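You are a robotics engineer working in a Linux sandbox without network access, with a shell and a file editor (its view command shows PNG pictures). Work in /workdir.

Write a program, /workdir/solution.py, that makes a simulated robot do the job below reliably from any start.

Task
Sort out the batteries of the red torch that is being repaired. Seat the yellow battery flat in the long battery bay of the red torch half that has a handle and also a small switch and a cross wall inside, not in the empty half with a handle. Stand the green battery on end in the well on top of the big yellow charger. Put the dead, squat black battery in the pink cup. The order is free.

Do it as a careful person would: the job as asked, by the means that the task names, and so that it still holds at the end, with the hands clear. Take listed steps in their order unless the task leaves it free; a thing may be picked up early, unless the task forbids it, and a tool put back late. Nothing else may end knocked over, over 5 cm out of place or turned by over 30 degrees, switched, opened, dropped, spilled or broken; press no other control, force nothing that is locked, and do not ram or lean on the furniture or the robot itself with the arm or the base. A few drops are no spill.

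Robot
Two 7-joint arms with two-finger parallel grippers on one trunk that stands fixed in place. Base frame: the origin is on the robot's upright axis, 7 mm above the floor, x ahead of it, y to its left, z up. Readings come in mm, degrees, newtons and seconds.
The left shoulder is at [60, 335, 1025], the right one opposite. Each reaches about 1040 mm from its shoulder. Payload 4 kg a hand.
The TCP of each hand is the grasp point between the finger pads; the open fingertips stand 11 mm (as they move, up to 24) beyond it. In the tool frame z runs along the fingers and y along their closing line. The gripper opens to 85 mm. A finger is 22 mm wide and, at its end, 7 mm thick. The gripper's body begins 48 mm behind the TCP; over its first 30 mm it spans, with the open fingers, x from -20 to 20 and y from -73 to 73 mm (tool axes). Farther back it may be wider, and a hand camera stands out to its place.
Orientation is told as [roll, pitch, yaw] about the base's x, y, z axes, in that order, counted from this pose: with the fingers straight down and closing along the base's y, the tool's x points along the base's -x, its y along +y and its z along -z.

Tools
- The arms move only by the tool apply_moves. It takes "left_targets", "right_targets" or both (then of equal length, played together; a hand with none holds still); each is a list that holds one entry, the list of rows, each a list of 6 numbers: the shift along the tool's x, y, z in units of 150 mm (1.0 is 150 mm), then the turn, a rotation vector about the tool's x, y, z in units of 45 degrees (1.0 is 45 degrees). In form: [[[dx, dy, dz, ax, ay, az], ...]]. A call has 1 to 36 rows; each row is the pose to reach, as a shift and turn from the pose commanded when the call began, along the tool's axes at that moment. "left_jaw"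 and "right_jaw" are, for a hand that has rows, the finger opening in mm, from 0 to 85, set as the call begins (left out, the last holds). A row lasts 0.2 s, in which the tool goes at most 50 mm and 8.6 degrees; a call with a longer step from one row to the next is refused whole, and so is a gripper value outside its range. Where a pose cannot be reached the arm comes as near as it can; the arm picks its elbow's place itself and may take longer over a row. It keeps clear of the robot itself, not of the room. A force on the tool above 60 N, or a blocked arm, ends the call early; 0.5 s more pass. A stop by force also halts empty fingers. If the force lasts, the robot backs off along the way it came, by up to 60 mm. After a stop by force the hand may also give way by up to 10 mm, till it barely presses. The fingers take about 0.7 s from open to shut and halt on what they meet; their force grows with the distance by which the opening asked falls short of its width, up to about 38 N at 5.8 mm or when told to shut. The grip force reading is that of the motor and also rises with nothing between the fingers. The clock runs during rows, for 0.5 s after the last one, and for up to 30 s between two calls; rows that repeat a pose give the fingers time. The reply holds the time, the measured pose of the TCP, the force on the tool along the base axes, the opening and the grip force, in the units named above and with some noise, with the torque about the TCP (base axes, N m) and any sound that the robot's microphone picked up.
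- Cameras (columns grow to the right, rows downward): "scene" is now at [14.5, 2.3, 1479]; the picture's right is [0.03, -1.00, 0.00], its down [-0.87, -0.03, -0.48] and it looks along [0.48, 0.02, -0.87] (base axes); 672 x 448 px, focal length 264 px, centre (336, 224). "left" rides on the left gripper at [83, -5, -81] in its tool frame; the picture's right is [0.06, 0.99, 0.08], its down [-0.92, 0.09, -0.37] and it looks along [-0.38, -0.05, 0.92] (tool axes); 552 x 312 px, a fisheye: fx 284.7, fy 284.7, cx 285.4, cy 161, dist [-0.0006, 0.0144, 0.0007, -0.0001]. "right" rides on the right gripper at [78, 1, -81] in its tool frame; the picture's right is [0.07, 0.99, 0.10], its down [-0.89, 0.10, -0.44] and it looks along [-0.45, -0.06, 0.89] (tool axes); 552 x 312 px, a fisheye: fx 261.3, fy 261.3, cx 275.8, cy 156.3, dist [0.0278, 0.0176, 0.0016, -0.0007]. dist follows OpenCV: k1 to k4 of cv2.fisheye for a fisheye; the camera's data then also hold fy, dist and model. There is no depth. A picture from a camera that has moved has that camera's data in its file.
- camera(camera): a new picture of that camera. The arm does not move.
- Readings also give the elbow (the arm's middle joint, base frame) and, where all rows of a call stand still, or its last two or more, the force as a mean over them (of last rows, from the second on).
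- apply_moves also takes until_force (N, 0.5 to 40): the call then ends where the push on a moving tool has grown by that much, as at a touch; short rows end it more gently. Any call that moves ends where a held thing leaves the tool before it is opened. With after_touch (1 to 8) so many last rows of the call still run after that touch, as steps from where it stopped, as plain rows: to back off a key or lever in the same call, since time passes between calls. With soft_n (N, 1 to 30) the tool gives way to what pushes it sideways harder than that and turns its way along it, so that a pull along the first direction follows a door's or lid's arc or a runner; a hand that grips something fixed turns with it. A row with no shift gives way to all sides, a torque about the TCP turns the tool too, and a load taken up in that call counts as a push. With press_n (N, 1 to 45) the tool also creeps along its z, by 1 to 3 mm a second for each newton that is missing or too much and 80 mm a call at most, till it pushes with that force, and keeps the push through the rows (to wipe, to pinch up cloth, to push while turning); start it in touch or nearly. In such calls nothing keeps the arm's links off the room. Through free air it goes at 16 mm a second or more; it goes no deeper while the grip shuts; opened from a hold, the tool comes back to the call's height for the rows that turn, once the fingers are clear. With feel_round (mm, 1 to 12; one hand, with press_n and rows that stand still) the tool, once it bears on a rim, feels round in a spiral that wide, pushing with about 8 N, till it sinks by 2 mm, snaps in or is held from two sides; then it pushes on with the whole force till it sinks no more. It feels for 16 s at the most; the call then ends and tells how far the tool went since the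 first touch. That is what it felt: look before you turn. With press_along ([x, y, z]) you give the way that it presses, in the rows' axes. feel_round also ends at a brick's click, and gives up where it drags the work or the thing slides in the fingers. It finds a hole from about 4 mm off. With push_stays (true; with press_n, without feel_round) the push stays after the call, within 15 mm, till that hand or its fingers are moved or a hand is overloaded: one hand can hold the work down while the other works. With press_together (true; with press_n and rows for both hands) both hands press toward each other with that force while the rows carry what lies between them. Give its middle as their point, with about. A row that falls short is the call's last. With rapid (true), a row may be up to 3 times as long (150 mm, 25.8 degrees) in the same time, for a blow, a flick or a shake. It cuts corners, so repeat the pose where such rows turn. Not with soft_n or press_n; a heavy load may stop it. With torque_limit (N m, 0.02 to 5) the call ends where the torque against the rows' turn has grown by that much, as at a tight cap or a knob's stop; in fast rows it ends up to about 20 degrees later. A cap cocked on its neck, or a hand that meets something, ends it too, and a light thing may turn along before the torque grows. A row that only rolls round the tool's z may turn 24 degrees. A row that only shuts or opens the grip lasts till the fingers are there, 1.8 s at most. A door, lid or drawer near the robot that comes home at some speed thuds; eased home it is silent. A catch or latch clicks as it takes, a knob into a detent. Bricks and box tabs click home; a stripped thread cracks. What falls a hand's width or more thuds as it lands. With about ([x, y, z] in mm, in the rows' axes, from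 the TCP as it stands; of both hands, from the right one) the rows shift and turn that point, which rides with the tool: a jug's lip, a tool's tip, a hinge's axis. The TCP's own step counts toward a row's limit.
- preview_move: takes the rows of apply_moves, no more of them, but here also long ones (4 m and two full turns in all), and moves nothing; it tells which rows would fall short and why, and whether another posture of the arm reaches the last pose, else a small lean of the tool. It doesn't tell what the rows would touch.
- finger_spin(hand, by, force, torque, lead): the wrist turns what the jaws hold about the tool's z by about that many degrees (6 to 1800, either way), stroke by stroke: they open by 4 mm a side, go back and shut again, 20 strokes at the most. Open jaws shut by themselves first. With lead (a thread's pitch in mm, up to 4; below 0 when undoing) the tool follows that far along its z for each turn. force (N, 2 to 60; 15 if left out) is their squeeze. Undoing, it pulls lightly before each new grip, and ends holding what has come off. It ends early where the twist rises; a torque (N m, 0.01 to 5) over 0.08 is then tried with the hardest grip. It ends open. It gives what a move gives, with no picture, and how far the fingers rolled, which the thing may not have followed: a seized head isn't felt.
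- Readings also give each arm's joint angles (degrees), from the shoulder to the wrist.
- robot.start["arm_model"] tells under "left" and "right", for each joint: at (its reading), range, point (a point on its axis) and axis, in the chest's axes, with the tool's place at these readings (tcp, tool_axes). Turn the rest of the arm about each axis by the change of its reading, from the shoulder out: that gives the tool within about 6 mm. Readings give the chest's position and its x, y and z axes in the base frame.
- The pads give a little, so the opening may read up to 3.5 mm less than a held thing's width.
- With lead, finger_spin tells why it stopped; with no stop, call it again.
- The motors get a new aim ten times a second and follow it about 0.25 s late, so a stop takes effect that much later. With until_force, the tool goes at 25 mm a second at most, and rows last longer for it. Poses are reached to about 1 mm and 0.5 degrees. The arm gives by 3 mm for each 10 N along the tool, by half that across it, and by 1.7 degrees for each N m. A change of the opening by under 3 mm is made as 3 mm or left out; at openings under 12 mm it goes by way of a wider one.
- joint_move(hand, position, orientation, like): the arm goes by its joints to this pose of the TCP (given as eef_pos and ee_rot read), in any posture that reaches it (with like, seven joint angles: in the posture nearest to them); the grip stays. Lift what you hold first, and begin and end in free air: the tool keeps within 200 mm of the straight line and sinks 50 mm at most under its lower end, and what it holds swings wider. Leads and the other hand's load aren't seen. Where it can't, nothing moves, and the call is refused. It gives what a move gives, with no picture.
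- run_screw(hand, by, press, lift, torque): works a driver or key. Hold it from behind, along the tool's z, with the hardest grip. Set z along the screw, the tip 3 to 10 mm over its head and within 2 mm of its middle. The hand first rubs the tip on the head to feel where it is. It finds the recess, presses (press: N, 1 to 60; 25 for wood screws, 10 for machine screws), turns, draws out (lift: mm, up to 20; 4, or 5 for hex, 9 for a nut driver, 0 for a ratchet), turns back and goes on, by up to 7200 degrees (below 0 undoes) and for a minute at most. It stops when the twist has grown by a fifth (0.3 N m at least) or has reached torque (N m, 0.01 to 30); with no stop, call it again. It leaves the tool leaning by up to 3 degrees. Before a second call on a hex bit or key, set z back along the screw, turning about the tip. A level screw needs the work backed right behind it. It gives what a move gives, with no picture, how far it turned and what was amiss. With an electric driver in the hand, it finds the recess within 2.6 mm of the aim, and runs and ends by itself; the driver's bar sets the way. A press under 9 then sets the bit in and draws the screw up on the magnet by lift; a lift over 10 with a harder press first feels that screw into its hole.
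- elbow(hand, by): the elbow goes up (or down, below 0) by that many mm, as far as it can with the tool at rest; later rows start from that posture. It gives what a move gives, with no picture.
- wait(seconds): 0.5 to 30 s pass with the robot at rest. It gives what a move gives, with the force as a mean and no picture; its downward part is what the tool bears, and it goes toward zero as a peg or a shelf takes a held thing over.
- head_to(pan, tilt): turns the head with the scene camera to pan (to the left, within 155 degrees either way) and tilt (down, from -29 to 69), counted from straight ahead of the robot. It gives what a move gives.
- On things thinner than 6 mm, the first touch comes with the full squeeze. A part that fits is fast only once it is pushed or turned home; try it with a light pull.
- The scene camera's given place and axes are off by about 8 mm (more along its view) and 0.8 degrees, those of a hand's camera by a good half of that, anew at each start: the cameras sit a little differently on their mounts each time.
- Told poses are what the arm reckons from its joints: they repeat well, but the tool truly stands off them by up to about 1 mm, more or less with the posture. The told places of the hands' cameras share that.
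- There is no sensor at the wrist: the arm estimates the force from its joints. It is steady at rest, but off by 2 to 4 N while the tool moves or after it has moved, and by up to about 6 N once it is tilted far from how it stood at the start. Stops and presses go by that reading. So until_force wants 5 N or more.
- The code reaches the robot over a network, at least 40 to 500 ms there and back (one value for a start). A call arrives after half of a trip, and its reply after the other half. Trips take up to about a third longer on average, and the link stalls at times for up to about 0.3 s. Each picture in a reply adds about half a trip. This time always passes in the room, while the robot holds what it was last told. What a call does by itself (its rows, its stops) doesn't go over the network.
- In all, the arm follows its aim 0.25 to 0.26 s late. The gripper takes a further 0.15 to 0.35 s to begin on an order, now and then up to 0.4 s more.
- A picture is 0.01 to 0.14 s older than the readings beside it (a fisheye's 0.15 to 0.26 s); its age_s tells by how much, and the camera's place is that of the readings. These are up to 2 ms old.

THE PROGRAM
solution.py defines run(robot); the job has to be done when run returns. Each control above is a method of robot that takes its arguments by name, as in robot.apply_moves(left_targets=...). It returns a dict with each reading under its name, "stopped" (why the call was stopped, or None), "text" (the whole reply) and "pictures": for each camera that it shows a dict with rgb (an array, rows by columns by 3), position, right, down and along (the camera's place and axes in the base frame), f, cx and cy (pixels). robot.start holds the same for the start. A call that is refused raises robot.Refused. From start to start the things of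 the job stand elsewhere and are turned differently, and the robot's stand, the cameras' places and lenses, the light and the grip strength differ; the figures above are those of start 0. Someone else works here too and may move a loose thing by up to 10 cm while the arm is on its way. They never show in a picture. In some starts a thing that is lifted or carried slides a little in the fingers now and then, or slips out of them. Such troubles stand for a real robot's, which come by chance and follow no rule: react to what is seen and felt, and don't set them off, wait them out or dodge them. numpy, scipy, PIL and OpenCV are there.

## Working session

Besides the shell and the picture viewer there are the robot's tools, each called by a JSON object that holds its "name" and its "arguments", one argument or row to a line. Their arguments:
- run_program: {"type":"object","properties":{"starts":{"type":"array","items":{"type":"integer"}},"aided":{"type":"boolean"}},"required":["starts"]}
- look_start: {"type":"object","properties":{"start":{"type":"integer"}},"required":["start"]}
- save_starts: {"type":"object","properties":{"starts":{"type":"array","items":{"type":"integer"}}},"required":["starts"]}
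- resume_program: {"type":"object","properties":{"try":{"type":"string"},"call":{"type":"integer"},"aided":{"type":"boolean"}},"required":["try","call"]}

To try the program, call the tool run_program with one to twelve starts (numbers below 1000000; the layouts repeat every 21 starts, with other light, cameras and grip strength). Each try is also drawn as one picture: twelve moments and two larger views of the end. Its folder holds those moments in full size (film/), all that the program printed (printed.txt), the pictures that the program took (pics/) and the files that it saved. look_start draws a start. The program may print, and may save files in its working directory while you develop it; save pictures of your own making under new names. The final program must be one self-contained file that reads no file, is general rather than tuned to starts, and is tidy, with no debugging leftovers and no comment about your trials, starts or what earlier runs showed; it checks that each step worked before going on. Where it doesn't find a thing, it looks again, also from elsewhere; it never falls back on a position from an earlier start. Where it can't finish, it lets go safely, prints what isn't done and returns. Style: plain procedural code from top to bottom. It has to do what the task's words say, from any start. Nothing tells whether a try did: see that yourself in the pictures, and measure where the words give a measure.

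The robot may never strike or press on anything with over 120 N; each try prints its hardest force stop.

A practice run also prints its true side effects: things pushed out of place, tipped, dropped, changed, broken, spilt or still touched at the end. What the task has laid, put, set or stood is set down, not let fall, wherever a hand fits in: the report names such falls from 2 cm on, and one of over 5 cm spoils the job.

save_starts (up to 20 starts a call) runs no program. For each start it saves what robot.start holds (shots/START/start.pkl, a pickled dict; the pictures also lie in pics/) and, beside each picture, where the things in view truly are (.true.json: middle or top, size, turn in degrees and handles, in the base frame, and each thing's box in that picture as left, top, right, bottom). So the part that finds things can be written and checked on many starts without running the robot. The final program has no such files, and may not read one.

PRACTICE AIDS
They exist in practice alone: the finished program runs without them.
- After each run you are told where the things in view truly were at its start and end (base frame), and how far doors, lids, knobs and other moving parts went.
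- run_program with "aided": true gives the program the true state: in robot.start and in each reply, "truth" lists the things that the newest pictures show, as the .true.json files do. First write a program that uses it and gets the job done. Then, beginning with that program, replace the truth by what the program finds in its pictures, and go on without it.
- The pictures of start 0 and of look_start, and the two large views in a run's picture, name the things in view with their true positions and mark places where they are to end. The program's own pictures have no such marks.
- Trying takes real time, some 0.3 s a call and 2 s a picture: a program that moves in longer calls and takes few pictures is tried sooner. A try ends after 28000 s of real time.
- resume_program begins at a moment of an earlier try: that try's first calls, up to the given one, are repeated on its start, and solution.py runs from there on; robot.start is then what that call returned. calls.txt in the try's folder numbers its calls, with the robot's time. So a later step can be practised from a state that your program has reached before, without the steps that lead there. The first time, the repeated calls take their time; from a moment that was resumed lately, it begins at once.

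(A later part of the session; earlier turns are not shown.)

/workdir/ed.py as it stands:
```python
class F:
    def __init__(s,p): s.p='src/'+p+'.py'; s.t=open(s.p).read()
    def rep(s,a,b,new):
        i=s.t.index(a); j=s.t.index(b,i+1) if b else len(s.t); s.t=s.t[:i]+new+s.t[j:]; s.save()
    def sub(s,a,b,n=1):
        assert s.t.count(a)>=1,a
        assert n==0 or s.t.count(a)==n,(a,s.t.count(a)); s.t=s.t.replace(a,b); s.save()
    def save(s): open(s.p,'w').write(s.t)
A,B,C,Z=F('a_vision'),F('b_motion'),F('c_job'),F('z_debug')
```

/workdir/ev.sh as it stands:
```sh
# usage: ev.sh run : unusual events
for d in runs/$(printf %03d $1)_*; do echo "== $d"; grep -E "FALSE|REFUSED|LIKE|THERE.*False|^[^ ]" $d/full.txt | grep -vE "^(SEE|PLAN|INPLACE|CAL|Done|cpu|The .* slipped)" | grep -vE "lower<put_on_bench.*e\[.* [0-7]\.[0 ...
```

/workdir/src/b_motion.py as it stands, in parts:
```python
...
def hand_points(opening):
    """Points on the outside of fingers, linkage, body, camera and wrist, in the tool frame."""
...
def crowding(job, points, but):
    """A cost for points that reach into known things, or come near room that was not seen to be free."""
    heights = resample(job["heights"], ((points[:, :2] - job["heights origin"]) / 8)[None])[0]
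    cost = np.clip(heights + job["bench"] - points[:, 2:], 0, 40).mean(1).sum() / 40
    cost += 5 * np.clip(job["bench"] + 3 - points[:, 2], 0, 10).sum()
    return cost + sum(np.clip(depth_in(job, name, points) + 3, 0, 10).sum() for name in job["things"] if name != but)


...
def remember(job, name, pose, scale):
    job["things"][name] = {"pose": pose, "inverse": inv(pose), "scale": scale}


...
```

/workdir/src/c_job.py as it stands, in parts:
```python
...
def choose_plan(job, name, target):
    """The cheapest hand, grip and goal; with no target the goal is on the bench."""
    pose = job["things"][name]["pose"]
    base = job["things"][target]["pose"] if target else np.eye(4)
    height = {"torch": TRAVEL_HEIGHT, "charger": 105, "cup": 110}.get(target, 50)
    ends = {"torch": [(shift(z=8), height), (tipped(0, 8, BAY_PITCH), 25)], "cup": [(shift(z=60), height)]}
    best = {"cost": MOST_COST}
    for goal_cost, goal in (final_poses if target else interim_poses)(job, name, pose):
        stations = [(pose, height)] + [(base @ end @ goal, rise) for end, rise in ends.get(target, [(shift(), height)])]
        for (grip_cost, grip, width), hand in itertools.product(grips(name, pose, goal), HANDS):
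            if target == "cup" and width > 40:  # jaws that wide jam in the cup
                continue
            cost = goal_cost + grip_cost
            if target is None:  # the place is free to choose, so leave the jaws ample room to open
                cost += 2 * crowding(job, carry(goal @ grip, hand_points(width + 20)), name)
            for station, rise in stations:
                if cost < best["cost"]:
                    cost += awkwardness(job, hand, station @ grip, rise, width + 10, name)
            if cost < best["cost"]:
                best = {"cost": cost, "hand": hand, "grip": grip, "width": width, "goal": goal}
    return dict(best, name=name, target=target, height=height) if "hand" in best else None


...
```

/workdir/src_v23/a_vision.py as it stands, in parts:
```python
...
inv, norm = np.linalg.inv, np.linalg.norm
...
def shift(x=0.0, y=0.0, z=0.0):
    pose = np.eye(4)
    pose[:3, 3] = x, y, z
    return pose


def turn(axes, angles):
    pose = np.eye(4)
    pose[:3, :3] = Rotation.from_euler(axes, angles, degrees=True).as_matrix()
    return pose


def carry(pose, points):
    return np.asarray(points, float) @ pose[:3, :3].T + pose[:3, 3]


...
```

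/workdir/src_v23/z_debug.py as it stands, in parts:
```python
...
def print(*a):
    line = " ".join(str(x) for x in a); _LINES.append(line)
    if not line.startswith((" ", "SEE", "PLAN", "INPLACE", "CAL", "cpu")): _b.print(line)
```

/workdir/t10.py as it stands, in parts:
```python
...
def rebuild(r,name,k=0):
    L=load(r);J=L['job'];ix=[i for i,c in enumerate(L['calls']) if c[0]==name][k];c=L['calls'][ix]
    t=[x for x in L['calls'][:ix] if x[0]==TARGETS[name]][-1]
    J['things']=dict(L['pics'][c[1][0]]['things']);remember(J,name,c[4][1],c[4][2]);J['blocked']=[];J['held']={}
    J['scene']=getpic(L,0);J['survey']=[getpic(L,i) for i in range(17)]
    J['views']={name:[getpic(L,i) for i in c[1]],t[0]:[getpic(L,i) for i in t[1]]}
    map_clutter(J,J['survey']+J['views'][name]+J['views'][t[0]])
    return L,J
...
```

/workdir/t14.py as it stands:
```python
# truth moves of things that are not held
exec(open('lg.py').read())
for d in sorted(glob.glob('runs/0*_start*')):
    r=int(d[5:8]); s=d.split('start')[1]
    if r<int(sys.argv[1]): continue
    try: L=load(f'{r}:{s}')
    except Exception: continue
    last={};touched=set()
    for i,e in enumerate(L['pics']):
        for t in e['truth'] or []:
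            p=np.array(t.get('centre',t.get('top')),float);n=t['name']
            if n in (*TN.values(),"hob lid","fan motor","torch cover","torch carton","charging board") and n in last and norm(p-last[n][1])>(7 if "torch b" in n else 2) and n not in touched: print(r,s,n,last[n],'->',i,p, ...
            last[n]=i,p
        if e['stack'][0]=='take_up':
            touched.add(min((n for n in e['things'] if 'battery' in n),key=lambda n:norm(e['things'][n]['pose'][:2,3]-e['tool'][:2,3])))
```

{"name": "run_program", "arguments": {
  "starts": [59,60,61,63,64,65,66,67,68,69,70,71],
  "aided": true
}}

```text
start 59: the program ran to its end; ended at 577 s after 285 calls; force stops 0; side effects: none; picture: runs/025_start59/film.png
truly, at the start (base frame, mm): yellow battery middle [612.0, -178.0, 779.0], turned -9.0 degrees; torch battery bay top [574.0, 182.0, 769.0], turned -87.0 degrees; green battery middle [565.0, 326.0, 779.0], turned -102.0 degrees; charger well top [603.0, 637.0, 795.0], turned -144.0 degrees; tool stand middle [1227.0, 431.0, 790.0], turned -44.0 degrees; black battery middle [559.0, -240.0, 781.0], turned -98.0 degrees; heap s cup top [618.0, -424.0, 768.0], turned -71.0 degrees; black wire middle [554.0, -123.0, 766.0]; red wire middle [564.0, -127.0, 765.0]; motor shaft middle [629.0, -109.0, 801.0], turned to 0.0 degrees (shut 0.0, open 360.0); motor cable middle [541.0, -45.0, 766.0]; motor lead middle [559.0, -57.0, 768.0]; fan motor middle [642.0, -41.0, 815.0], turned -100.0 degrees; motor lead middle [527.0, -4.0, 763.0]; charging board middle [611.0, -114.0, 767.0], turned -25.0 degrees; mains cable middle [510.0, -257.0, 746.0]
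truly, at the end (base frame, mm): yellow battery middle [575.0, 186.0, 784.0], turned -88.0 degrees; torch battery bay top [574.0, 184.0, 769.0], turned -88.0 degrees; green battery middle [603.0, 637.0, 843.0], turned 92.0 degrees; charger well top [603.0, 637.0, 795.0], turned -144.0 degrees; tool stand middle [1227.0, 431.0, 790.0], turned -44.0 degrees; black battery middle [619.0, -427.0, 793.0], turned -179.0 degrees; heap s cup top [618.0, -424.0, 768.0], turned -71.0 degrees
truly, parts that move: motor shaft turns from 0 (shut) to 360 (open) degrees: 0 at the start, 0 to 0 on the way, 0 at the end; carton flap turns from 0 (shut) to 150 (open) degrees: -0 at the start, -0 to -0 on the way, -0 at the end; charger switch slides from 0 (shut) to 12 (open) mm: 0 at the start, 0 to 0 on the way, 0 at the end; meter power key slides from 0 (shut) to 2 (open) mm: -0 at the start, -0 to -0 on the way, -0 at the end; tool drawer slides from 0 (shut) to 260 (open) mm: -0 at the start, -0 to -0 on the way, -0 at the end; iron mains switch turns from -12 (shut) to 12 (open) degrees: -12 at the start, -12 to -12 on the way, -12 at the end; plus contact spring slides from 0 (shut) to 3 (open) mm: -0 at the start, -0 to -0 on the way, -0 at the end; minus contact spring slides from 0 (shut) to 3 (open) mm: -0 at the start, -0 to -0 on the way, -0 at the end
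The black battery slipped out of the fingers.
Done: the green battery into the charger.
Done: the yellow battery into the torch.
Done: the black battery into the cup.

start 60: the program ran to its end; ended at 573 s after 258 calls; force stops 0; side effects: none; picture: runs/025_start60/film.png
truly, at the start (base frame, mm): yellow battery middle [651.0, -105.0, 780.0], turned -6.0 degrees; torch battery bay top [588.0, 252.0, 769.0], turned -84.0 degrees; green battery middle [564.0, 408.0, 780.0], turned -3.0 degrees; charger well top [563.0, 675.0, 795.0], turned -37.0 degrees; tool stand middle [1214.0, 394.0, 791.0], turned 22.0 degrees; black battery middle [602.0, -170.0, 782.0], turned -95.0 degrees; heap s cup top [699.0, -356.0, 769.0], turned -87.0 degrees; motor shaft middle [663.0, -36.0, 801.0], turned to 0.0 degrees (shut 0.0, open 360.0); motor cable middle [570.0, 24.0, 767.0]; motor lead middle [603.0, 6.0, 773.0]; motor lead middle [576.0, 30.0, 767.0]; torch case middle [611.0, 234.0, 778.0], turned -84.0 degrees; fan motor middle [671.0, 33.0, 816.0], turned -97.0 degrees; mains cable middle [554.0, -190.0, 746.0]; torch strap middle [596.0, -230.0, 765.0], its own corners [[650.0, -272.0, 766.0], [558.0, -172.0, 765.0], [543.0, -187.0, 762.0], [635.0, -286.0, 766.0]], 100% lying open; charging board middle [645.0, -41.0, 767.0], turned -22.0 degrees
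truly, at the end (base frame, mm): yellow battery middle [588.0, 255.0, 784.0], turned -82.0 degrees; torch battery bay top [588.0, 253.0, 769.0], turned -82.0 degrees; green battery middle [560.0, 677.0, 843.0], turned -35.0 degrees; charger well top [563.0, 675.0, 795.0], turned -37.0 degrees; tool stand middle [1214.0, 394.0, 791.0], turned 22.0 degrees; black battery middle [705.0, -351.0, 793.0], turned 176.0 degrees; charger switch middle [475.0, 652.0, 844.0], slid to 0.0 (shut 0.0, open 12.0); battery charger middle [543.0, 658.0, 802.0], turned -35.0 degrees
truly, parts that move: motor shaft turns from 0 (shut) to 360 (open) degrees: 0 at the start, 0 to 0 on the way, 0 at the end; charger switch slides from 0 (shut) to 12 (open) mm: 0 at the start, 0 to 0 on the way, 0 at the end; carton flap turns from 0 (shut) to 150 (open) degrees: -0 at the start, -0 to -0 on the way, -0 at the end; meter power key slides from 0 (shut) to 2 (open) mm: -0 at the start, -0 to -0 on the way, -0 at the end; plus contact spring slides from 0 (shut) to 3 (open) mm: -0 at the start, -0 to 1 on the way, 1 at the end; tool drawer slides from 0 (shut) to 260 (open) mm: -0 at the start, -0 to -0 on the way, -0 at the end; iron mains switch turns from -12 (shut) to 12 (open) degrees: -12 at the start, -12 to -12 on the way, -12 at the end; minus contact spring slides from 0 (shut) to 3 (open) mm: -0 at the start, -0 to -0 on the way, -0 at the end
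Done: the green battery into the charger.
Done: the yellow battery into the torch.
Done: the black battery into the cup.

start 61: the program ran to its end; ended at 520 s after 257 calls; force stops 0; side effects: none; picture: runs/025_start61/film.png
truly, at the start (base frame, mm): yellow battery middle [643.0, -121.0, 771.0], turned -6.0 degrees; torch battery bay top [583.0, 237.0, 761.0], turned -84.0 degrees; green battery middle [558.0, 396.0, 771.0], turned -2.0 degrees; charger well top [539.0, 679.0, 787.0], turned -1.0 degrees; tool stand middle [1202.0, 485.0, 782.0], turned 106.0 degrees; black battery middle [594.0, -185.0, 773.0], turned -95.0 degrees; heap s cup top [679.0, -363.0, 760.0], turned -86.0 degrees; torch case middle [607.0, 219.0, 769.0], turned -84.0 degrees; pink wire middle [559.0, 495.0, 757.0]; charger switch middle [481.0, 609.0, 836.0], slid to 0.0 (shut 0.0, open 12.0); torch switch middle [561.0, 142.0, 772.0], slid to 0.0 (shut 0.0, open 8.0); black cable middle [472.0, 527.0, 736.0]; multimeter middle [790.0, 361.0, 779.0], turned 114.0 degrees; black wire middle [582.0, -69.0, 758.0]; battery charger middle [533.0, 654.0, 794.0], turned 1.0 degrees; red wire middle [592.0, -72.0, 757.0]
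truly, at the end (base frame, mm): yellow battery middle [580.0, 243.0, 776.0], turned -84.0 degrees; torch battery bay top [579.0, 242.0, 761.0], turned -84.0 degrees; green battery middle [536.0, 680.0, 835.0], turned 1.0 degrees; charger well top [539.0, 679.0, 787.0], turned -1.0 degrees; tool stand middle [1202.0, 485.0, 782.0], turned 106.0 degrees; black battery middle [680.0, -362.0, 785.0], turned -177.0 degrees; charger switch middle [481.0, 609.0, 836.0], slid to 0.0 (shut 0.0, open 12.0); battery charger middle [533.0, 654.0, 794.0], turned 1.0 degrees
truly, parts that move: charger switch slides from 0 (shut) to 12 (open) mm: 0 at the start, 0 to 0 on the way, 0 at the end; torch switch slides from 0 (shut) to 8 (open) mm: 0 at the start, 0 to 0 on the way, 0 at the end; motor shaft turns from 0 (shut) to 360 (open) degrees: 0 at the start, 0 to 0 on the way, 0 at the end; meter power key slides from 0 (shut) to 2 (open) mm: -0 at the start, -0 to -0 on the way, -0 at the end; carton flap turns from 0 (shut) to 150 (open) degrees: -0 at the start, -0 to -0 on the way, -0 at the end; plus contact spring slides from 0 (shut) to 3 (open) mm: -0 at the start, -0 to -0 on the way, -0 at the end; minus contact spring slides from 0 (shut) to 3 (open) mm: -0 at the start, -0 to -0 on the way, -0 at the end; tool drawer slides from 0 (shut) to 260 (open) mm: -0 at the start, -0 to -0 on the way, -0 at the end
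Done: the green battery into the charger.
Done: the yellow battery into the torch.
Done: the black battery into the cup.

start 63: the program ran to its end; ended at 894 s after 436 calls; force stops 0; side effects: none; picture: runs/025_start63/film.png
truly, at the start (base frame, mm): yellow battery middle [603.0, -169.0, 768.0], turned -9.0 degrees; torch battery bay top [563.0, 192.0, 758.0], turned -87.0 degrees; green battery middle [510.0, 346.0, 768.0], turned 98.0 degrees; charger well top [560.0, 652.0, 785.0], turned 67.0 degrees; tool stand middle [1182.0, 227.0, 779.0], turned -176.0 degrees; black battery middle [550.0, -230.0, 770.0], turned -98.0 degrees; heap s cup top [632.0, -421.0, 757.0], turned -99.0 degrees; motor shaft middle [620.0, -99.0, 790.0], turned to 0.0 degrees (shut 0.0, open 360.0); red wire middle [554.0, -117.0, 754.0]; fan motor middle [632.0, -31.0, 804.0], turned -100.0 degrees; motor lead middle [551.0, -47.0, 758.0]; mains cable middle [501.0, -247.0, 735.0]; torch strap middle [539.0, -289.0, 754.0], its own corners [[591.0, -335.0, 754.0], [505.0, -230.0, 754.0], [489.0, -243.0, 751.0], [575.0, -348.0, 754.0]], 100% lying open; motor lead middle [550.0, -35.0, 760.0]; motor cable middle [526.0, -29.0, 754.0]; charging board middle [601.0, -104.0, 756.0], turned -25.0 degrees
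truly, at the end (base frame, mm): yellow battery middle [557.0, 198.0, 773.0], turned -88.0 degrees; torch battery bay top [556.0, 197.0, 758.0], turned -88.0 degrees; green battery middle [561.0, 654.0, 832.0], turned -178.0 degrees; charger well top [560.0, 653.0, 785.0], turned 67.0 degrees; tool stand middle [1182.0, 227.0, 779.0], turned -176.0 degrees; black battery middle [630.0, -421.0, 781.0], turned 66.0 degrees; heap s cup top [631.0, -421.0, 757.0], turned -99.0 degrees; charger switch middle [603.0, 573.0, 833.0], slid to -0.0 (shut 0.0, open 12.0)
truly, parts that move: motor shaft turns from 0 (shut) to 360 (open) degrees: 0 at the start, 0 to 0 on the way, -0 at the end; charger switch slides from 0 (shut) to 12 (open) mm: -0 at the start, -0 to -0 on the way, -0 at the end; carton flap turns from 0 (shut) to 150 (open) degrees: -0 at the start, -0 to -0 on the way, -0 at the end; meter power key slides from 0 (shut) to 2 (open) mm: -0 at the start, -0 to -0 on the way, -0 at the end; tool drawer slides from 0 (shut) to 260 (open) mm: -0 at the start, -0 to -0 on the way, -0 at the end; iron mains switch turns from -12 (shut) to 12 (open) degrees: -12 at the start, -12 to -12 on the way, -12 at the end; plus contact spring slides from 0 (shut) to 3 (open) mm: -0 at the start, -0 to 1.1 on the way, 1 at the end; minus contact spring slides from 0 (shut) to 3 (open) mm: -0 at the start, -0 to 1 on the way, 1 at the end
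The green battery slipped out of the fingers.
The green battery slipped out of the fingers.
The green battery slipped out of the fingers.
The black battery slipped out of the fingers.
The black battery slipped out of the fingers.
Done: the green battery into the charger.
Done: the yellow battery into the torch.
Done: the black battery into the cup.

start 64: the program ran to its end; ended at 520 s after 264 calls; force stops 0; side effects: none; picture: runs/025_start64/film.png
truly, at the start (base frame, mm): yellow battery middle [626.0, -111.0, 781.0], turned -5.0 degrees; torch battery bay top [559.0, 246.0, 771.0], turned -83.0 degrees; green battery middle [539.0, 411.0, 781.0], turned 2.0 degrees; charger well top [535.0, 717.0, 798.0], turned 42.0 degrees; tool stand middle [1171.0, 546.0, 792.0], turned 73.0 degrees; black battery middle [578.0, -176.0, 783.0], turned -94.0 degrees; heap s cup top [671.0, -360.0, 770.0], turned -82.0 degrees; torch case middle [583.0, 228.0, 779.0], turned -83.0 degrees; motor lead middle [549.0, 23.0, 768.0]; fan motor middle [645.0, 28.0, 817.0], turned -96.0 degrees; motor cable middle [551.0, 10.0, 768.0]; motor lead middle [563.0, 7.0, 770.0]; red wire middle [574.0, -63.0, 768.0]
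truly, at the end (base frame, mm): yellow battery middle [557.0, 251.0, 786.0], turned -84.0 degrees; torch battery bay top [556.0, 250.0, 771.0], turned -84.0 degrees; green battery middle [538.0, 720.0, 845.0], turned -138.0 degrees; tool stand middle [1171.0, 546.0, 792.0], turned 73.0 degrees; black battery middle [671.0, -360.0, 795.0], turned 180.0 degrees; charger switch middle [541.0, 626.0, 847.0], slid to 0.0 (shut 0.0, open 12.0); pink wire middle [530.0, 503.0, 767.0]; black cable middle [442.0, 534.0, 746.0]
truly, parts that move: charger switch slides from 0 (shut) to 12 (open) mm: 0 at the start, 0 to 0 on the way, 0 at the end; carton flap turns from 0 (shut) to 150 (open) degrees: -0 at the start, -0 to -0 on the way, -0 at the end; meter power key slides from 0 (shut) to 2 (open) mm: -0 at the start, -0 to -0 on the way, -0 at the end; tool drawer slides from 0 (shut) to 260 (open) mm: 0 at the start, 0 to 0 on the way, 0 at the end; iron mains switch turns from -12 (shut) to 12 (open) degrees: -12 at the start, -12 to -12 on the way, -12 at the end; minus contact spring slides from 0 (shut) to 3 (open) mm: -0 at the start, -0 to -0 on the way, -0 at the end; plus contact spring slides from 0 (shut) to 3 (open) mm: -0 at the start, -0 to -0 on the way, -0 at the end; torch switch slides from 0 (shut) to 8 (open) mm: 0 at the start, 0 to 0 on the way, 0 at the end
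Done: the green battery into the charger.
Done: the yellow battery into the torch.
Done: the black battery into the cup.

start 65: the program ran to its end; ended at 602 s after 304 calls; force stops 0; side effects: none; picture: runs/025_start65/film.png
truly, at the start (base frame, mm): yellow battery middle [557.0, -319.0, 781.0], turned -19.0 degrees; torch battery bay top [578.0, 43.0, 771.0], turned -97.0 degrees; green battery middle [551.0, 193.0, 781.0], turned -92.0 degrees; charger well top [649.0, 426.0, 797.0], turned 100.0 degrees; tool stand middle [1243.0, 219.0, 792.0], turned 32.0 degrees; black battery middle [495.0, -371.0, 783.0], turned -108.0 degrees; heap s cup top [501.0, -594.0, 770.0], turned -82.0 degrees; motor shaft middle [585.0, -253.0, 803.0], turned to 0.0 degrees (shut 0.0, open 360.0); red wire middle [518.0, -260.0, 767.0]; fan motor middle [609.0, -188.0, 817.0], turned -110.0 degrees; motor cable middle [514.0, -184.0, 768.0]; motor lead middle [525.0, -190.0, 770.0]; mains cable middle [444.0, -380.0, 748.0]; torch strap middle [475.0, -428.0, 767.0], its own corners [[518.0, -481.0, 767.0], [451.0, -363.0, 767.0], [433.0, -373.0, 763.0], [500.0, -491.0, 767.0]], 100% lying open; torch case middle [597.0, 20.0, 779.0], turned -97.0 degrees; charging board middle [566.0, -255.0, 769.0], turned -35.0 degrees
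truly, at the end (base frame, mm): yellow battery middle [578.0, 46.0, 786.0], turned -97.0 degrees; torch battery bay top [578.0, 45.0, 771.0], turned -97.0 degrees; green battery middle [649.0, 423.0, 844.0], turned 102.0 degrees; charger well top [649.0, 426.0, 797.0], turned 100.0 degrees; tool stand middle [1243.0, 219.0, 792.0], turned 32.0 degrees; black battery middle [499.0, -591.0, 795.0], turned 150.0 degrees; heap s cup top [501.0, -594.0, 770.0], turned -81.0 degrees; plastic cup middle [501.0, -594.0, 811.0], turned -81.0 degrees; torch strap middle [475.0, -428.0, 767.0], its own corners [[518.0, -481.0, 767.0], [451.0, -363.0, 767.0], [433.0, -373.0, 764.0], [500.0, -491.0, 767.0]], 100% lying open
truly, parts that move: motor shaft turns from 0 (shut) to 360 (open) degrees: 0 at the start, 0 to 0 on the way, 0 at the end; charger switch slides from 0 (shut) to 12 (open) mm: 0 at the start, 0 to 0 on the way, 0 at the end; carton flap turns from 0 (shut) to 150 (open) degrees: -0 at the start, -0 to -0 on the way, -0 at the end; meter power key slides from 0 (shut) to 2 (open) mm: -0 at the start, -0 to -0 on the way, -0 at the end; plus contact spring slides from 0 (shut) to 3 (open) mm: -0 at the start, -0 to 1.1 on the way, 1 at the end; minus contact spring slides from 0 (shut) to 3 (open) mm: -0 at the start, -0 to -0 on the way, -0 at the end; tool drawer slides from 0 (shut) to 260 (open) mm: -0 at the start, -0 to -0 on the way, -0 at the end; torch switch slides from 0 (shut) to 8 (open) mm: 0 at the start, 0 to 0 on the way, 0 at the end
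The yellow battery slipped out of the fingers.
The black battery slipped out of the fingers.
Done: the green battery into the charger.
Done: the yellow battery into the torch.
Done: the black battery into the cup.

start 66: the program ran to its end; ended at 504 s after 256 calls; force stops 0; side effects: none; picture: runs/025_start66/film.png
truly, at the start (base frame, mm): yellow battery middle [590.0, -115.0, 781.0], turned -7.0 degrees; torch battery bay top [536.0, 244.0, 770.0], turned -85.0 degrees; green battery middle [484.0, 395.0, 781.0], turned 23.0 degrees; charger well top [551.0, 644.0, 797.0], turned -91.0 degrees; tool stand middle [1155.0, 337.0, 792.0], turned -17.0 degrees; black battery middle [540.0, -178.0, 783.0], turned -96.0 degrees; heap s cup top [593.0, -374.0, 770.0], turned -86.0 degrees; motor shaft middle [604.0, -45.0, 802.0], turned to 0.0 degrees (shut 0.0, open 360.0); fan motor middle [614.0, 24.0, 817.0], turned -98.0 degrees; black wire middle [530.0, -62.0, 767.0]; red wire middle [540.0, -65.0, 767.0]; motor cable middle [515.0, 13.0, 767.0]; motor lead middle [527.0, 13.0, 768.0]; charging board middle [586.0, -50.0, 768.0], turned -23.0 degrees; motor lead middle [496.0, 60.0, 765.0]; torch case middle [559.0, 225.0, 779.0], turned -85.0 degrees
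truly, at the end (base frame, mm): yellow battery middle [534.0, 250.0, 786.0], turned -86.0 degrees; torch battery bay top [534.0, 248.0, 770.0], turned -86.0 degrees; green battery middle [550.0, 646.0, 844.0], turned 91.0 degrees; charger well top [551.0, 644.0, 797.0], turned -91.0 degrees; tool stand middle [1155.0, 337.0, 792.0], turned -17.0 degrees; black battery middle [597.0, -375.0, 795.0], turned 176.0 degrees; heap s cup top [594.0, -374.0, 770.0], turned -86.0 degrees; charger switch middle [480.0, 701.0, 845.0], slid to 0.0 (shut 0.0, open 12.0); battery charger middle [525.0, 649.0, 803.0], turned -89.0 degrees; pink wire middle [516.0, 502.0, 767.0]; black cable middle [429.0, 536.0, 746.0]
truly, parts that move: motor shaft turns from 0 (shut) to 360 (open) degrees: 0 at the start, 0 to 0 on the way, 0 at the end; charger switch slides from 0 (shut) to 12 (open) mm: 0 at the start, 0 to 0 on the way, 0 at the end; carton flap turns from 0 (shut) to 150 (open) degrees: -0 at the start, -0 to -0 on the way, -0 at the end; meter power key slides from 0 (shut) to 2 (open) mm: -0 at the start, -0 to -0 on the way, -0 at the end; minus contact spring slides from 0 (shut) to 3 (open) mm: -0 at the start, -0 to 1 on the way, 1 at the end; tool drawer slides from 0 (shut) to 260 (open) mm: -0 at the start, -0 to -0 on the way, -0 at the end; iron mains switch turns from -12 (shut) to 12 (open) degrees: -12 at the start, -12 to -12 on the way, -12 at the end; plus contact spring slides from 0 (shut) to 3 (open) mm: -0 at the start, -0 to 1 on the way, 1 at the end
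Done: the green battery into the charger.
Done: the yellow battery into the torch.
Done: the black battery into the cup.

start 67: the program ran to its end; ended at 511 s after 264 calls; force stops 0; side effects: none; picture: runs/025_start67/film.png
truly, at the start (base frame, mm): yellow battery middle [648.0, -133.0, 777.0], turned -8.0 degrees; torch battery bay top [598.0, 226.0, 767.0], turned -86.0 degrees; green battery middle [573.0, 396.0, 777.0], turned 4.0 degrees; charger well top [623.0, 663.0, 793.0], turned -38.0 degrees; tool stand middle [1199.0, 526.0, 788.0], turned -79.0 degrees; black battery middle [597.0, -196.0, 779.0], turned -97.0 degrees; heap s cup top [664.0, -385.0, 766.0], turned -69.0 degrees; black wire middle [588.0, -80.0, 764.0]; red wire middle [598.0, -83.0, 764.0]; motor cable middle [573.0, -3.0, 764.0]; motor lead middle [591.0, -12.0, 767.0]; motor lead middle [583.0, 5.0, 766.0]; motor shaft middle [663.0, -63.0, 799.0], turned to 0.0 degrees (shut 0.0, open 360.0); fan motor middle [673.0, 5.0, 813.0], turned -99.0 degrees; mains cable middle [548.0, -215.0, 744.0]; charging board middle [644.0, -68.0, 765.0], turned -24.0 degrees
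truly, at the end (base frame, mm): yellow battery middle [594.0, 231.0, 782.0], turned -84.0 degrees; torch battery bay top [594.0, 230.0, 767.0], turned -84.0 degrees; green battery middle [623.0, 663.0, 841.0], turned -36.0 degrees; charger well top [623.0, 663.0, 793.0], turned -38.0 degrees; tool stand middle [1199.0, 526.0, 788.0], turned -79.0 degrees; black battery middle [661.0, -383.0, 791.0], turned 179.0 degrees; heap s cup top [663.0, -385.0, 766.0], turned -69.0 degrees
truly, parts that move: motor shaft turns from 0 (shut) to 360 (open) degrees: 0 at the start, 0 to 0 on the way, 0 at the end; charger switch slides from 0 (shut) to 12 (open) mm: 0 at the start, 0 to 0 on the way, 0 at the end; carton flap turns from 0 (shut) to 150 (open) degrees: -0 at the start, -0 to -0 on the way, -0 at the end; meter power key slides from 0 (shut) to 2 (open) mm: -0 at the start, -0 to -0 on the way, -0 at the end; plus contact spring slides from 0 (shut) to 3 (open) mm: -0 at the start, -0 to -0 on the way, -0 at the end; tool drawer slides from 0 (shut) to 260 (open) mm: -0 at the start, -0 to -0 on the way, -0 at the end; iron mains switch turns from -12 (shut) to 12 (open) degrees: -12 at the start, -12 to -12 on the way, -12 at the end; minus contact spring slides from 0 (shut) to 3 (open) mm: -0 at the start, -0 to -0 on the way, -0 at the end
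Done: the green battery into the charger.
Done: the yellow battery into the torch.
Done: the black battery into the cup.

start 68: the program ran to its end; ended at 693 s after 322 calls; force stops 0; side effects: none; picture: runs/025_start68/film.png
truly, at the start (base frame, mm): yellow battery middle [634.0, -137.0, 775.0], turned -7.0 degrees; torch battery bay top [518.0, 243.0, 765.0], turned -78.0 degrees; green battery middle [565.0, 384.0, 775.0], turned 15.0 degrees; charger well top [583.0, 670.0, 791.0], turned 73.0 degrees; tool stand middle [1160.0, 216.0, 786.0], turned 108.0 degrees; black battery middle [584.0, -201.0, 777.0], turned -96.0 degrees; heap s cup top [642.0, -422.0, 764.0], turned -78.0 degrees; torch case middle [543.0, 228.0, 773.0], turned -78.0 degrees; pink wire middle [556.0, 479.0, 761.0]; black cable middle [469.0, 513.0, 740.0]; charger switch middle [635.0, 595.0, 840.0], slid to 0.0 (shut 0.0, open 12.0); yellow wire middle [461.0, 493.0, 703.0]; motor lead middle [538.0, 52.0, 759.0]; motor cable middle [558.0, -9.0, 762.0]; red wire middle [583.0, -87.0, 761.0]; motor lead middle [574.0, -13.0, 764.0]
truly, at the end (base frame, mm): yellow battery middle [517.0, 247.0, 780.0], turned -78.0 degrees; torch battery bay top [518.0, 246.0, 765.0], turned -78.0 degrees; green battery middle [584.0, 672.0, 839.0], turned -122.0 degrees; charger well top [583.0, 670.0, 791.0], turned 73.0 degrees; tool stand middle [1160.0, 216.0, 786.0], turned 108.0 degrees; black battery middle [643.0, -420.0, 789.0], turned 179.0 degrees; heap s cup top [643.0, -421.0, 764.0], turned -78.0 degrees; charger switch middle [635.0, 596.0, 840.0], slid to -0.0 (shut 0.0, open 12.0)
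truly, parts that move: charger switch slides from 0 (shut) to 12 (open) mm: 0 at the start, 0 to 0 on the way, -0 at the end; carton flap turns from 0 (shut) to 150 (open) degrees: -0 at the start, -0 to -0 on the way, -0 at the end; meter power key slides from 0 (shut) to 2 (open) mm: -0 at the start, -0 to -0 on the way, -0 at the end; plus contact spring slides from 0 (shut) to 3 (open) mm: -0 at the start, -0 to -0 on the way, -0 at the end; minus contact spring slides from 0 (shut) to 3 (open) mm: -0 at the start, -0 to -0 on the way, -0 at the end; tool drawer slides from 0 (shut) to 260 (open) mm: -0 at the start, -0 to -0 on the way, -0 at the end; motor shaft turns from 0 (shut) to 360 (open) degrees: 0 at the start, 0 to 0 on the way, 0 at the end; torch switch slides from 0 (shut) to 8 (open) mm: 0 at the start, 0 to 0 on the way, 0 at the end
The yellow battery slipped out of the fingers.
The black battery slipped out of the fingers.
Done: the green battery into the charger.
Done: the yellow battery into the torch.
Done: the black battery into the cup.

start 69: the program ran to its end; ended at 505 s after 256 calls; force stops 0; side effects: none; picture: runs/025_start69/film.png
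truly, at the start (base frame, mm): yellow battery middle [628.0, -245.0, 771.0], turned -15.0 degrees; torch battery bay top [621.0, 117.0, 761.0], turned -93.0 degrees; green battery middle [604.0, 248.0, 771.0], turned -18.0 degrees; tool stand middle [1318.0, 254.0, 782.0], turned -102.0 degrees; black battery middle [570.0, -302.0, 773.0], turned -104.0 degrees; heap s cup top [592.0, -527.0, 760.0], turned -107.0 degrees; torch strap middle [554.0, -360.0, 757.0], its own corners [[601.0, -410.0, 757.0], [525.0, -297.0, 757.0], [508.0, -309.0, 754.0], [584.0, -421.0, 757.0]], 100% lying open; mains cable middle [519.0, -314.0, 738.0]; black wire middle [575.0, -185.0, 758.0]; motor shaft middle [651.0, -178.0, 793.0], turned to 0.0 degrees (shut 0.0, open 360.0); red wire middle [584.0, -190.0, 758.0]; motor cable middle [583.0, -123.0, 767.0]; torn strap end middle [647.0, -293.0, 757.0], its own corners [[625.0, -298.0, 757.0], [664.0, -308.0, 757.0], [669.0, -288.0, 757.0], [630.0, -278.0, 757.0]], 100% lying open; charging board middle [632.0, -181.0, 759.0], turned -31.0 degrees; torch cover middle [679.0, -371.0, 769.0], turned -23.0 degrees; fan motor middle [670.0, -111.0, 807.0], turned -106.0 degrees
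truly, at the end (base frame, mm): yellow battery middle [623.0, 122.0, 776.0], turned -93.0 degrees; torch battery bay top [624.0, 121.0, 761.0], turned -93.0 degrees; green battery middle [666.0, 569.0, 835.0], turned -24.0 degrees; tool stand middle [1318.0, 254.0, 782.0], turned -102.0 degrees; black battery middle [590.0, -526.0, 785.0], turned 148.0 degrees; heap s cup top [592.0, -527.0, 760.0], turned -107.0 degrees; charger switch middle [577.0, 593.0, 836.0], slid to 0.0 (shut 0.0, open 12.0); plastic cup middle [592.0, -527.0, 801.0], turned -107.0 degrees
truly, parts that move: motor shaft turns from 0 (shut) to 360 (open) degrees: 0 at the start, 0 to 0 on the way, 0 at the end; charger switch slides from 0 (shut) to 12 (open) mm: 0 at the start, 0 to 0 on the way, 0 at the end; carton flap turns from 0 (shut) to 150 (open) degrees: -0 at the start, -0 to -0 on the way, -0 at the end; meter power key slides from 0 (shut) to 2 (open) mm: -0 at the start, -0 to -0 on the way, -0 at the end; minus contact spring slides from 0 (shut) to 3 (open) mm: -0 at the start, -0 to -0 on the way, -0 at the end; plus contact spring slides from 0 (shut) to 3 (open) mm: -0 at the start, -0 to -0 on the way, -0 at the end; tool drawer slides from 0 (shut) to 260 (open) mm: -0 at the start, -0 to -0 on the way, -0 at the end; iron mains switch turns from -12 (shut) to 12 (open) degrees: -12 at the start, -12 to -12 on the way, -12 at the end
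Done: the green battery into the charger.
Done: the yellow battery into the torch.
Done: the black battery into the cup.

start 70: the program ran to its end; ended at 600 s after 260 calls; force stops 0; side effects: none; picture: runs/025_start70/film.png
truly, at the start (base frame, mm): yellow battery middle [654.0, -233.0, 772.0], turned -11.0 degrees; torch battery bay top [592.0, 157.0, 761.0], turned -97.0 degrees; green battery middle [614.0, 288.0, 772.0], turned 11.0 degrees; tool stand middle [1268.0, 94.0, 783.0], turned -173.0 degrees; black battery middle [599.0, -292.0, 774.0], turned -100.0 degrees; heap s cup top [658.0, -488.0, 761.0], turned -85.0 degrees; torch case middle [610.0, 135.0, 770.0], turned -97.0 degrees; pink wire middle [627.0, 388.0, 758.0]; motor lead middle [573.0, -42.0, 756.0]; black cable middle [543.0, 428.0, 737.0]
truly, at the end (base frame, mm): yellow battery middle [591.0, 164.0, 777.0], turned -97.0 degrees; torch battery bay top [590.0, 163.0, 761.0], turned -97.0 degrees; green battery middle [641.0, 524.0, 835.0], turned -120.0 degrees; charger well top [641.0, 525.0, 788.0], turned -122.0 degrees; tool stand middle [1268.0, 94.0, 783.0], turned -173.0 degrees; black battery middle [659.0, -488.0, 786.0], turned 177.0 degrees; heap s cup top [658.0, -488.0, 761.0], turned -85.0 degrees; charger switch middle [611.0, 611.0, 836.0], slid to 0.0 (shut 0.0, open 12.0)
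truly, parts that move: charger switch slides from 0 (shut) to 12 (open) mm: 0 at the start, 0 to 0 on the way, 0 at the end; carton flap turns from 0 (shut) to 150 (open) degrees: -0 at the start, -0 to -0 on the way, -0 at the end; meter power key slides from 0 (shut) to 2 (open) mm: -0 at the start, -0 to -0 on the way, -0 at the end; plus contact spring slides from 0 (shut) to 3 (open) mm: -0 at the start, -0 to -0 on the way, -0 at the end; minus contact spring slides from 0 (shut) to 3 (open) mm: -0 at the start, -0 to -0 on the way, -0 at the end; tool drawer slides from 0 (shut) to 260 (open) mm: -0 at the start, -0 to -0 on the way, -0 at the end; torch switch slides from 0 (shut) to 8 (open) mm: 0 at the start, 0 to 0 on the way, 0 at the end; motor shaft turns from 0 (shut) to 360 (open) degrees: 0 at the start, 0 to 0 on the way, 0 at the end
Done: the green battery into the charger.
Done: the yellow battery into the torch.
Done: the black battery into the cup.

start 71: the program ran to its end; ended at 558 s after 280 calls; force stops 0; side effects: none; picture: runs/025_start71/film.png
truly, at the start (base frame, mm): yellow battery middle [610.0, -264.0, 777.0], turned -17.0 degrees; torch battery bay top [621.0, 99.0, 766.0], turned -95.0 degrees; green battery middle [629.0, 256.0, 777.0], turned -5.0 degrees; charger well top [670.0, 514.0, 792.0], turned 129.0 degrees; tool stand middle [1304.0, 152.0, 788.0], turned 31.0 degrees; black battery middle [549.0, -317.0, 779.0], turned -106.0 degrees; heap s cup top [557.0, -544.0, 766.0], turned -107.0 degrees; red wire middle [569.0, -206.0, 763.0]; motor cable middle [562.0, -130.0, 763.0]; motor shaft middle [636.0, -198.0, 798.0], turned to 0.0 degrees (shut 0.0, open 360.0); motor lead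 middle [574.0, -138.0, 766.0]; motor lead middle [564.0, -116.0, 763.0]; fan motor middle [658.0, -132.0, 813.0], turned -108.0 degrees; mains cable middle [497.0, -327.0, 743.0]; charging board middle [617.0, -200.0, 764.0], turned -33.0 degrees; torch strap middle [530.0, -375.0, 762.0], its own corners [[575.0, -427.0, 763.0], [504.0, -311.0, 763.0], [487.0, -321.0, 759.0], [557.0, -437.0, 763.0]], 100% lying open
truly, at the end (base frame, mm): yellow battery middle [616.0, 106.0, 782.0], turned -94.0 degrees; torch battery bay top [615.0, 104.0, 766.0], turned -94.0 degrees; green battery middle [670.0, 513.0, 840.0], turned -41.0 degrees; charger well top [670.0, 514.0, 792.0], turned 129.0 degrees; tool stand middle [1304.0, 152.0, 788.0], turned 31.0 degrees; black battery middle [555.0, -538.0, 791.0], turned 149.0 degrees; heap s cup top [556.0, -540.0, 766.0], turned -107.0 degrees; plastic cup middle [556.0, -540.0, 807.0], turned -107.0 degrees
truly, parts that move: motor shaft turns from 0 (shut) to 360 (open) degrees: 0 at the start, 0 to 0 on the way, 0 at the end; charger switch slides from 0 (shut) to 12 (open) mm: 0 at the start, 0 to 0 on the way, 0 at the end; carton flap turns from 0 (shut) to 150 (open) degrees: -0 at the start, -0 to -0 on the way, -0 at the end; meter power key slides from 0 (shut) to 2 (open) mm: -0 at the start, -0 to -0 on the way, -0 at the end; plus contact spring slides from 0 (shut) to 3 (open) mm: -0 at the start, -0 to -0 on the way, -0 at the end; minus contact spring slides from 0 (shut) to 3 (open) mm: -0 at the start, -0 to -0 on the way, -0 at the end; tool drawer slides from 0 (shut) to 260 (open) mm: -0 at the start, -0 to -0 on the way, -0 at the end; torch switch slides from 0 (shut) to 8 (open) mm: 0 at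 the start, 0 to 0 on the way, 0 at the end
Done: the green battery into the charger.
Done: the yellow battery into the torch.
Done: the black battery into the cup.
```

```bash
cd /workdir && bash ev.sh 25 | grep -vE "lower<put_in_bay|press_home" | cut -c1-120; python3 t14.py 25 | cut -c1-130
```

```text
== runs/025_start59
  mv c106 t213.8 lower<put_in_well l [595.8 630.7 878.4] e[0.4 0.1 7.6] 0.4 w44.1  TOUCH 
  mv c189 t390.7 go<cross r [ 567.1 -241.4  844.9] e[-0.1  0.  -0.6] 0.4 w14.1  LOST 
== runs/025_start60
== runs/025_start61
== runs/025_start63
  mv c90 t182.9 go<cross l [514.7 313.2 885. ] e[  0.   -0.2 -16. ] 0.5 w29.2  LOST 
  mv c114 t235.3 go<cross l [516.1 312.6 884.9] e[ -0.5  -0.3 -16.5] 0.3 w22.0  LOST 
  mv c138 t287.4 go<cross l [515.8 312.3 884.8] e[ -0.2  -0.  -15.4] 0.3 w22.0  LOST 
  mv c254 t537.7 go<cross r [ 556.7 -231.1  833.9] e[ 0.5 -0.3  0.5] 0.3 w23.8  LOST 
  mv c312 t650.8 go<cross r [ 593.4 -170.8  919.5] e[-0.2 -0.   1. ] 0.1 w0.0  LOST 
  mv c334 t692.5 lower<take_up r [ 575.2 -140.9  782.3] e[ 0.4  0.1 36.2] 0.6 w61.2  TOUCH 
== runs/025_start64
== runs/025_start65
  mv c130 t261.4 go<cross r [ 547.7 -316.1  938.6] e[-0.  -0.  -3.3] 0.1 w23.6  LOST 
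  mv c243 t493.2 go<cross r [ 538.3 -311.2  932.4] e[ 0.5  0.5 -3. ] 0.2 w0.0  LOST 
== runs/025_start66
== runs/025_start67
== runs/025_start68
  mv c98 t218.8 lower<put_in_well l [579.9 657.7 871.4] e[0.3 0.3 5.3] 0.1 w43.9  TOUCH 
  mv c136 t301.3 go<cross l [ 612.7 -134.5  933.5] e[ -0.8   0.1 -32.6] 0.3 w6.8  LOST 
  mv c260 t571.9 go<cross r [ 598.3 -141.5  926.5] e[  0.3   0.  -27.2] 0.1 w0.0  LOST 
== runs/025_start69
== runs/025_start70
== runs/025_start71
   THERE black battery p37 False 39/80 39/80 41/80 40/80 33/80 d[0. 0. 0.] r-0.0 <[ 546.7 -316.9  778.7] yaw-16.2 upz+ l
25 60 heap s cup (44, array([ 699., -356.,  769.])) -> 45 [ 702. -354.  769.] ['view_spot', 'locate']
25 63 torch battery bay (45, array([563., 192., 758.])) -> 46 [556. 197. 758.] ['view_spot', 'locate']
25 63 fan motor (73, array([632., -31., 804.])) -> 77 [635. -16. 801.] ['view_spot', 'locate']
25 71 torch battery bay (30, array([621.,  99., 766.])) -> 31 [615. 104. 766.] ['view_spot', 'locate']
25 71 heap s cup (49, array([ 557., -544.,  766.])) -> 50 [ 556. -540.  766.] ['view_spot', 'locate']
```

```bash
cd /workdir && awk '/c312 /{f=1} f' runs/025_start63/full.txt | grep -E "SEE black|PLAN \{|FALSE|truth" | sed -E 's/ j\[[^]]*\]//' | cut -c1-175; python3 t10.py "black battery" 25:63/3 25:65/2 25:68/2
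```

```text
  mv c312 t650.8 go<cross r [ 593.4 -170.8  919.5] e[-0.2 -0.   1. ] 0.1 F[-1.4, -0.8, 0.2] w0.0 FALSE stopped in row 7 (right hand): the held thing left the tool 
SEE black battery [66, 67] [ 593.2 -170.8  887.2] (0.98, <[ 582.7 -149.3  770.1] yaw131.9 upz+ lean0.0>, 1.01)
PLAN {cost:6.38, hand:right, grip:<[11.1 -0.  12.1] yaw180.0 upx+ lean45.0>, width:47, goal:<[ 582.7 -134.3  776.1] yaw-120.0 upx+ lean0.0>, name:black battery, target:None, h
     truth 68 black b [ 583 -150  770] -48 180; heap s  [ 632 -421  757] -99 
  mv c334 t692.5 lower<take_up r [ 575.2 -140.9  782.3] e[ 0.4  0.1 36.2] 0.6 F[-1.5, -0.3, -1.5] w61.2 FALSE stopped in row 9 (right hand): TOUCH 
SEE black battery [71, 72] [ 582.6 -149.2  770.2] (0.982, <[ 582.8 -149.3  770.1] yaw131.8 upz+ lean0.0>, 1.01)
PLAN {cost:30.4, hand:left, grip:<[ 9.   0.  13.7] yaw0.0 upz- lean30.0>, width:47, goal:<[ 582.8 -149.3  776.1] yaw180.0 upx+ lean0.0>, name:black battery, target:None, heigh
     truth 73 black b [ 583 -150  770] -48 180; heap s  [ 632 -421  757] -99 
     truth 74 black b [ 582 -149  803] 64 90; heap s  [ 632 -421  757] -99 
SEE black battery [77, 78] [ 583.4 -150.   775.3] (0.847, <[ 582.  -149.8  776.1] yaw-179.6 upx+ lean0.0>, 1.04)
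PLAN {cost:0.399, hand:right, grip:<[33.4  0.   0. ] yaw90.0 upy- lean0.0>, width:34, goal:<[ 0.  0. 27.] yaw90.0 upx+ lean0.0>, name:black battery, target:cup, height:110}
     truth 79 black b [ 583 -150  777] -179 90; heap s  [ 632 -421  757] -99 
     truth 80 black b [ 635 -420  882] 179 90; heap s  [ 632 -421  757] -99 
25:65 0.0s 0.3 right lean 0/0 wrist dir -65/66 d[ -37. -282.] crowd 0.0 204.8 strain [array([0.3, 0. ]), array([0., 0.])] [-30  40   0  90   0  48   0]
25:63 1.3s 6.4 right lean 45/45 wrist dir 132/150 d[  0. -15.] crowd 5.1 0.0 strain [array([0.7, 0. ]), array([0.2, 0. ])] [ 41  49   0 109  86  42  30]
25:68 0.0s 0.2 right lean 0/0 wrist dir -69/139 d[  44. -281.] crowd 0.0 168.0 strain [array([0.2, 0. ]), array([0., 0.])] [-8 49  0 72  0 58  8]
```

View /workdir/v/a.png

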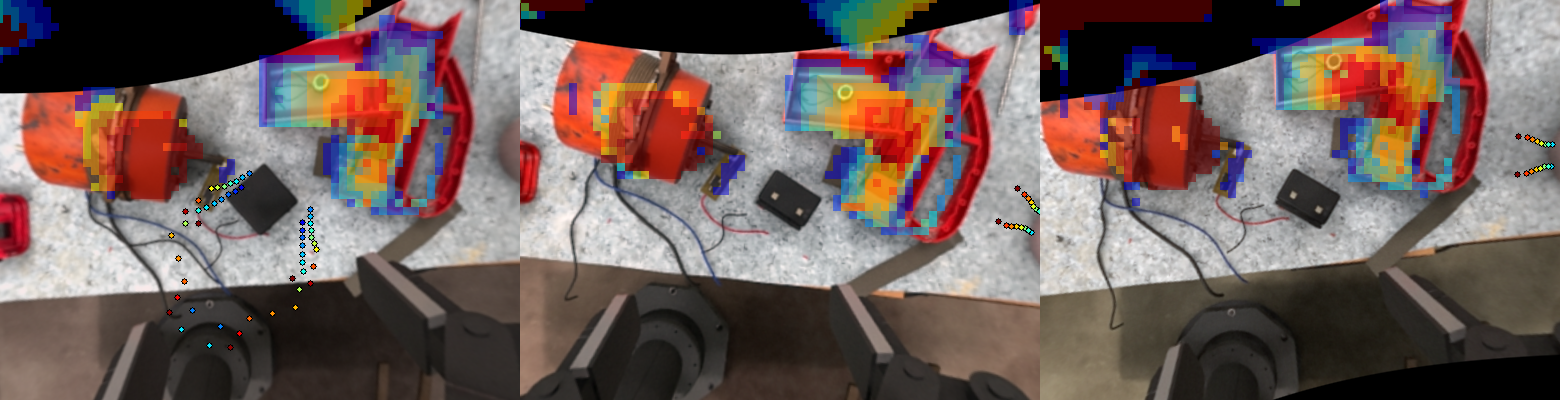

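```bash
cd /workdir && cat > t17.py <<'EOF'
# a fallen black battery at random poses in the pocket: clearance of the chosen plan to the true motor
import sys
args=sys.argv[1:];sys.argv=['x','black battery']
exec(open('t10.py').read())
def dense(o):
    P=hand_points(o)[:68].reshape(4,17,3)[:,:9]
    return np.vstack([[a+(b-a)*s for r in P for a,b in zip(r,r[1:]) for s in np.linspace(0,1,6)],hand_points(o)])
def two(r):
    r,_,k=r.partition('/');L,J=rebuild(r,name,int(k));p0=J['things'][name]['pose'];out=[]
    m=[t for e in L['pics'] for t in e['truth'] or [] if t['name']=='fan motor'][0]
    M=inv(shift(*m['centre'])@turn('z',m['yaw']));h=np.array(m['size'])/2
    X={x['name']:x for e in L['pics'][:40] for x in e['truth'] or [] if x['name'] in('torch head','torch cover')}
    def cl(t,o):
        q=carry(M@t,dense(o));a,b=abs(q[:,0])-h[0],np.hypot(q[:,1],q[:,2])-h[1]
        return int((np.hypot(np.maximum(a,0),np.maximum(b,0))+np.minimum(np.maximum(a,b),0)).min())
    def ot(t,o):
        return int(min((abs(carry(inv(shift(*x['centre'])@turn('z',x['yaw']))@t,dense(o)))-np.array(x['size'])/2).max(1).min() for x in X.values()))
    for yaw in range(0,180,20):
        pose=shift(p0[0,3],p0[1,3]+8,J['bench']+17)@turn('z',yaw);remember(J,name,pose,1.0)
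        p=choose_plan(J,name,None)
        if p is None: out.append(f"{yaw}:none");continue
        a,b=pose@p['grip'],p['goal']@p['grip']
        out.append(f"{yaw}:{p['hand'][0]}{p['cost']:.0f} L{np.degrees(np.arccos(-a[2,2])):.0f} m{cl(a,61)},{cl(b,61)} o{min(ot(a,61),ot(b,61))}")
    return r+' '+' | '.join(out)
with Pool(2) as P: print('\n'.join(P.map(two,args)))
EOF
python3 t17.py 25:63/3 25:65/2 25:68/2 25:61/1
cp src/c_job.py /tmp/c_keep.py
cat > /tmp/e.py <<'EOF'
from ed import *
C.sub('''            if target is None:  # the place is free to choose, so leave the jaws ample room to open
                cost += 2 * crowding(job, carry(goal @ grip, hand_points(width + 20)), name)
''','''            if target is None:  # a hand that leans this far needs ample room to open
                wide = carry(grip, hand_points(width + 20))
                cost += crowding(job, carry(pose, wide), name) + 2 * crowding(job, carry(goal, wide), name)
''')
EOF
PYTHONPATH=. python3 /tmp/e.py; echo; python3 t17.py 25:63/3 25:65/2 25:68/2 25:61/1
```

```text
25:63 0:r14 L25 m-12,14 o16 | 20:r15 L25 m-17,32 o10 | 40:r11 L25 m-4,5 o7 | 60:l7 L45 m-40,14 o11 | 80:l7 L30 m-33,30 o9 | 100:l8 L30 m-13,30 o9 | 120:l9 L30 m-21,30 o9 | 140:r7 L50 m-9,45 o14 | 160:l4 L45 m-1,25 o8
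25:65 0:r10 L30 m-8,12 o6 | 20:r9 L30 m-8,12 o8 | 40:r9 L45 m-21,11 o-1 | 60:r8 L45 m-24,11 o10 | 80:l7 L35 m-13,12 o16 | 100:l6 L35 m-15,12 o16 | 120:l6 L35 m-11,12 o16 | 140:l3 L45 m3,11 o16 | 160:l2 L45 m17,11 o8
25:68 0:r11 L25 m7,15 o4 | 20:r11 L20 m1,15 o7 | 40:r11 L25 m-10,15 o6 | 60:l7 L45 m-19,53 o4 | 80:l6 L45 m-20,39 o15 | 100:l5 L30 m-1,39 o15 | 120:r5 L40 m-12,15 o37 | 140:r2 L45 m5,26 o33 | 160:r2 L40 m20,15 o29
25:61 0:r43 L25 m22,91 o-1 | 20:r46 L20 m14,-22 o-4 | 40:r34 L25 m-2,76 o1 | 60:l18 L45 m-29,27 o1 | 80:l14 L50 m-23,-4 o13 | 100:r10 L55 m-18,73 o17 | 120:r9 L55 m-12,73 o17 | 140:r10 L50 m12,73 o13 | 160:r13 L50 m33,73 o13

25:63 0:r19 L25 m-12,14 o16 | 20:r19 L25 m-17,32 o10 | 40:r13 L25 m-4,5 o7 | 60:l11 L30 m-41,30 o9 | 80:l11 L30 m-33,30 o9 | 100:l13 L30 m-13,30 o9 | 120:l16 L30 m-21,30 o9 | 140:r14 L45 m-10,45 o12 | 160:l5 L50 m-2,29 o8
25:65 0:r14 L30 m-8,12 o6 | 20:r11 L25 m-5,12 o10 | 40:r12 L30 m-22,12 o5 | 60:r13 L40 m-22,11 o9 | 80:l10 L35 m-13,12 o16 | 100:l10 L30 m-9,12 o17 | 120:l10 L35 m-11,12 o16 | 140:l4 L50 m3,11 o16 | 160:l2 L45 m17,11 o8
25:68 0:r13 L25 m7,15 o4 | 20:r12 L20 m1,15 o7 | 40:r12 L25 m-10,15 o6 | 60:l11 L30 m-40,39 o12 | 80:l9 L30 m-28,39 o15 | 100:l7 L30 m-1,39 o15 | 120:l8 L30 m-4,39 o15 | 140:r4 L40 m4,15 o37 | 160:r2 L40 m20,15 o29
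25:61 0:r49 L25 m22,91 o-1 | 20:r51 L20 m14,-22 o-4 | 40:r37 L25 m-2,76 o1 | 60:l24 L45 m-8,-17 o1 | 80:l19 L50 m-23,-4 o13 | 100:r15 L50 m-14,73 o13 | 120:l15 L45 m-6,23 o4 | 140:r14 L50 m12,73 o13 | 160:r19 L45 m32,58 o1
```

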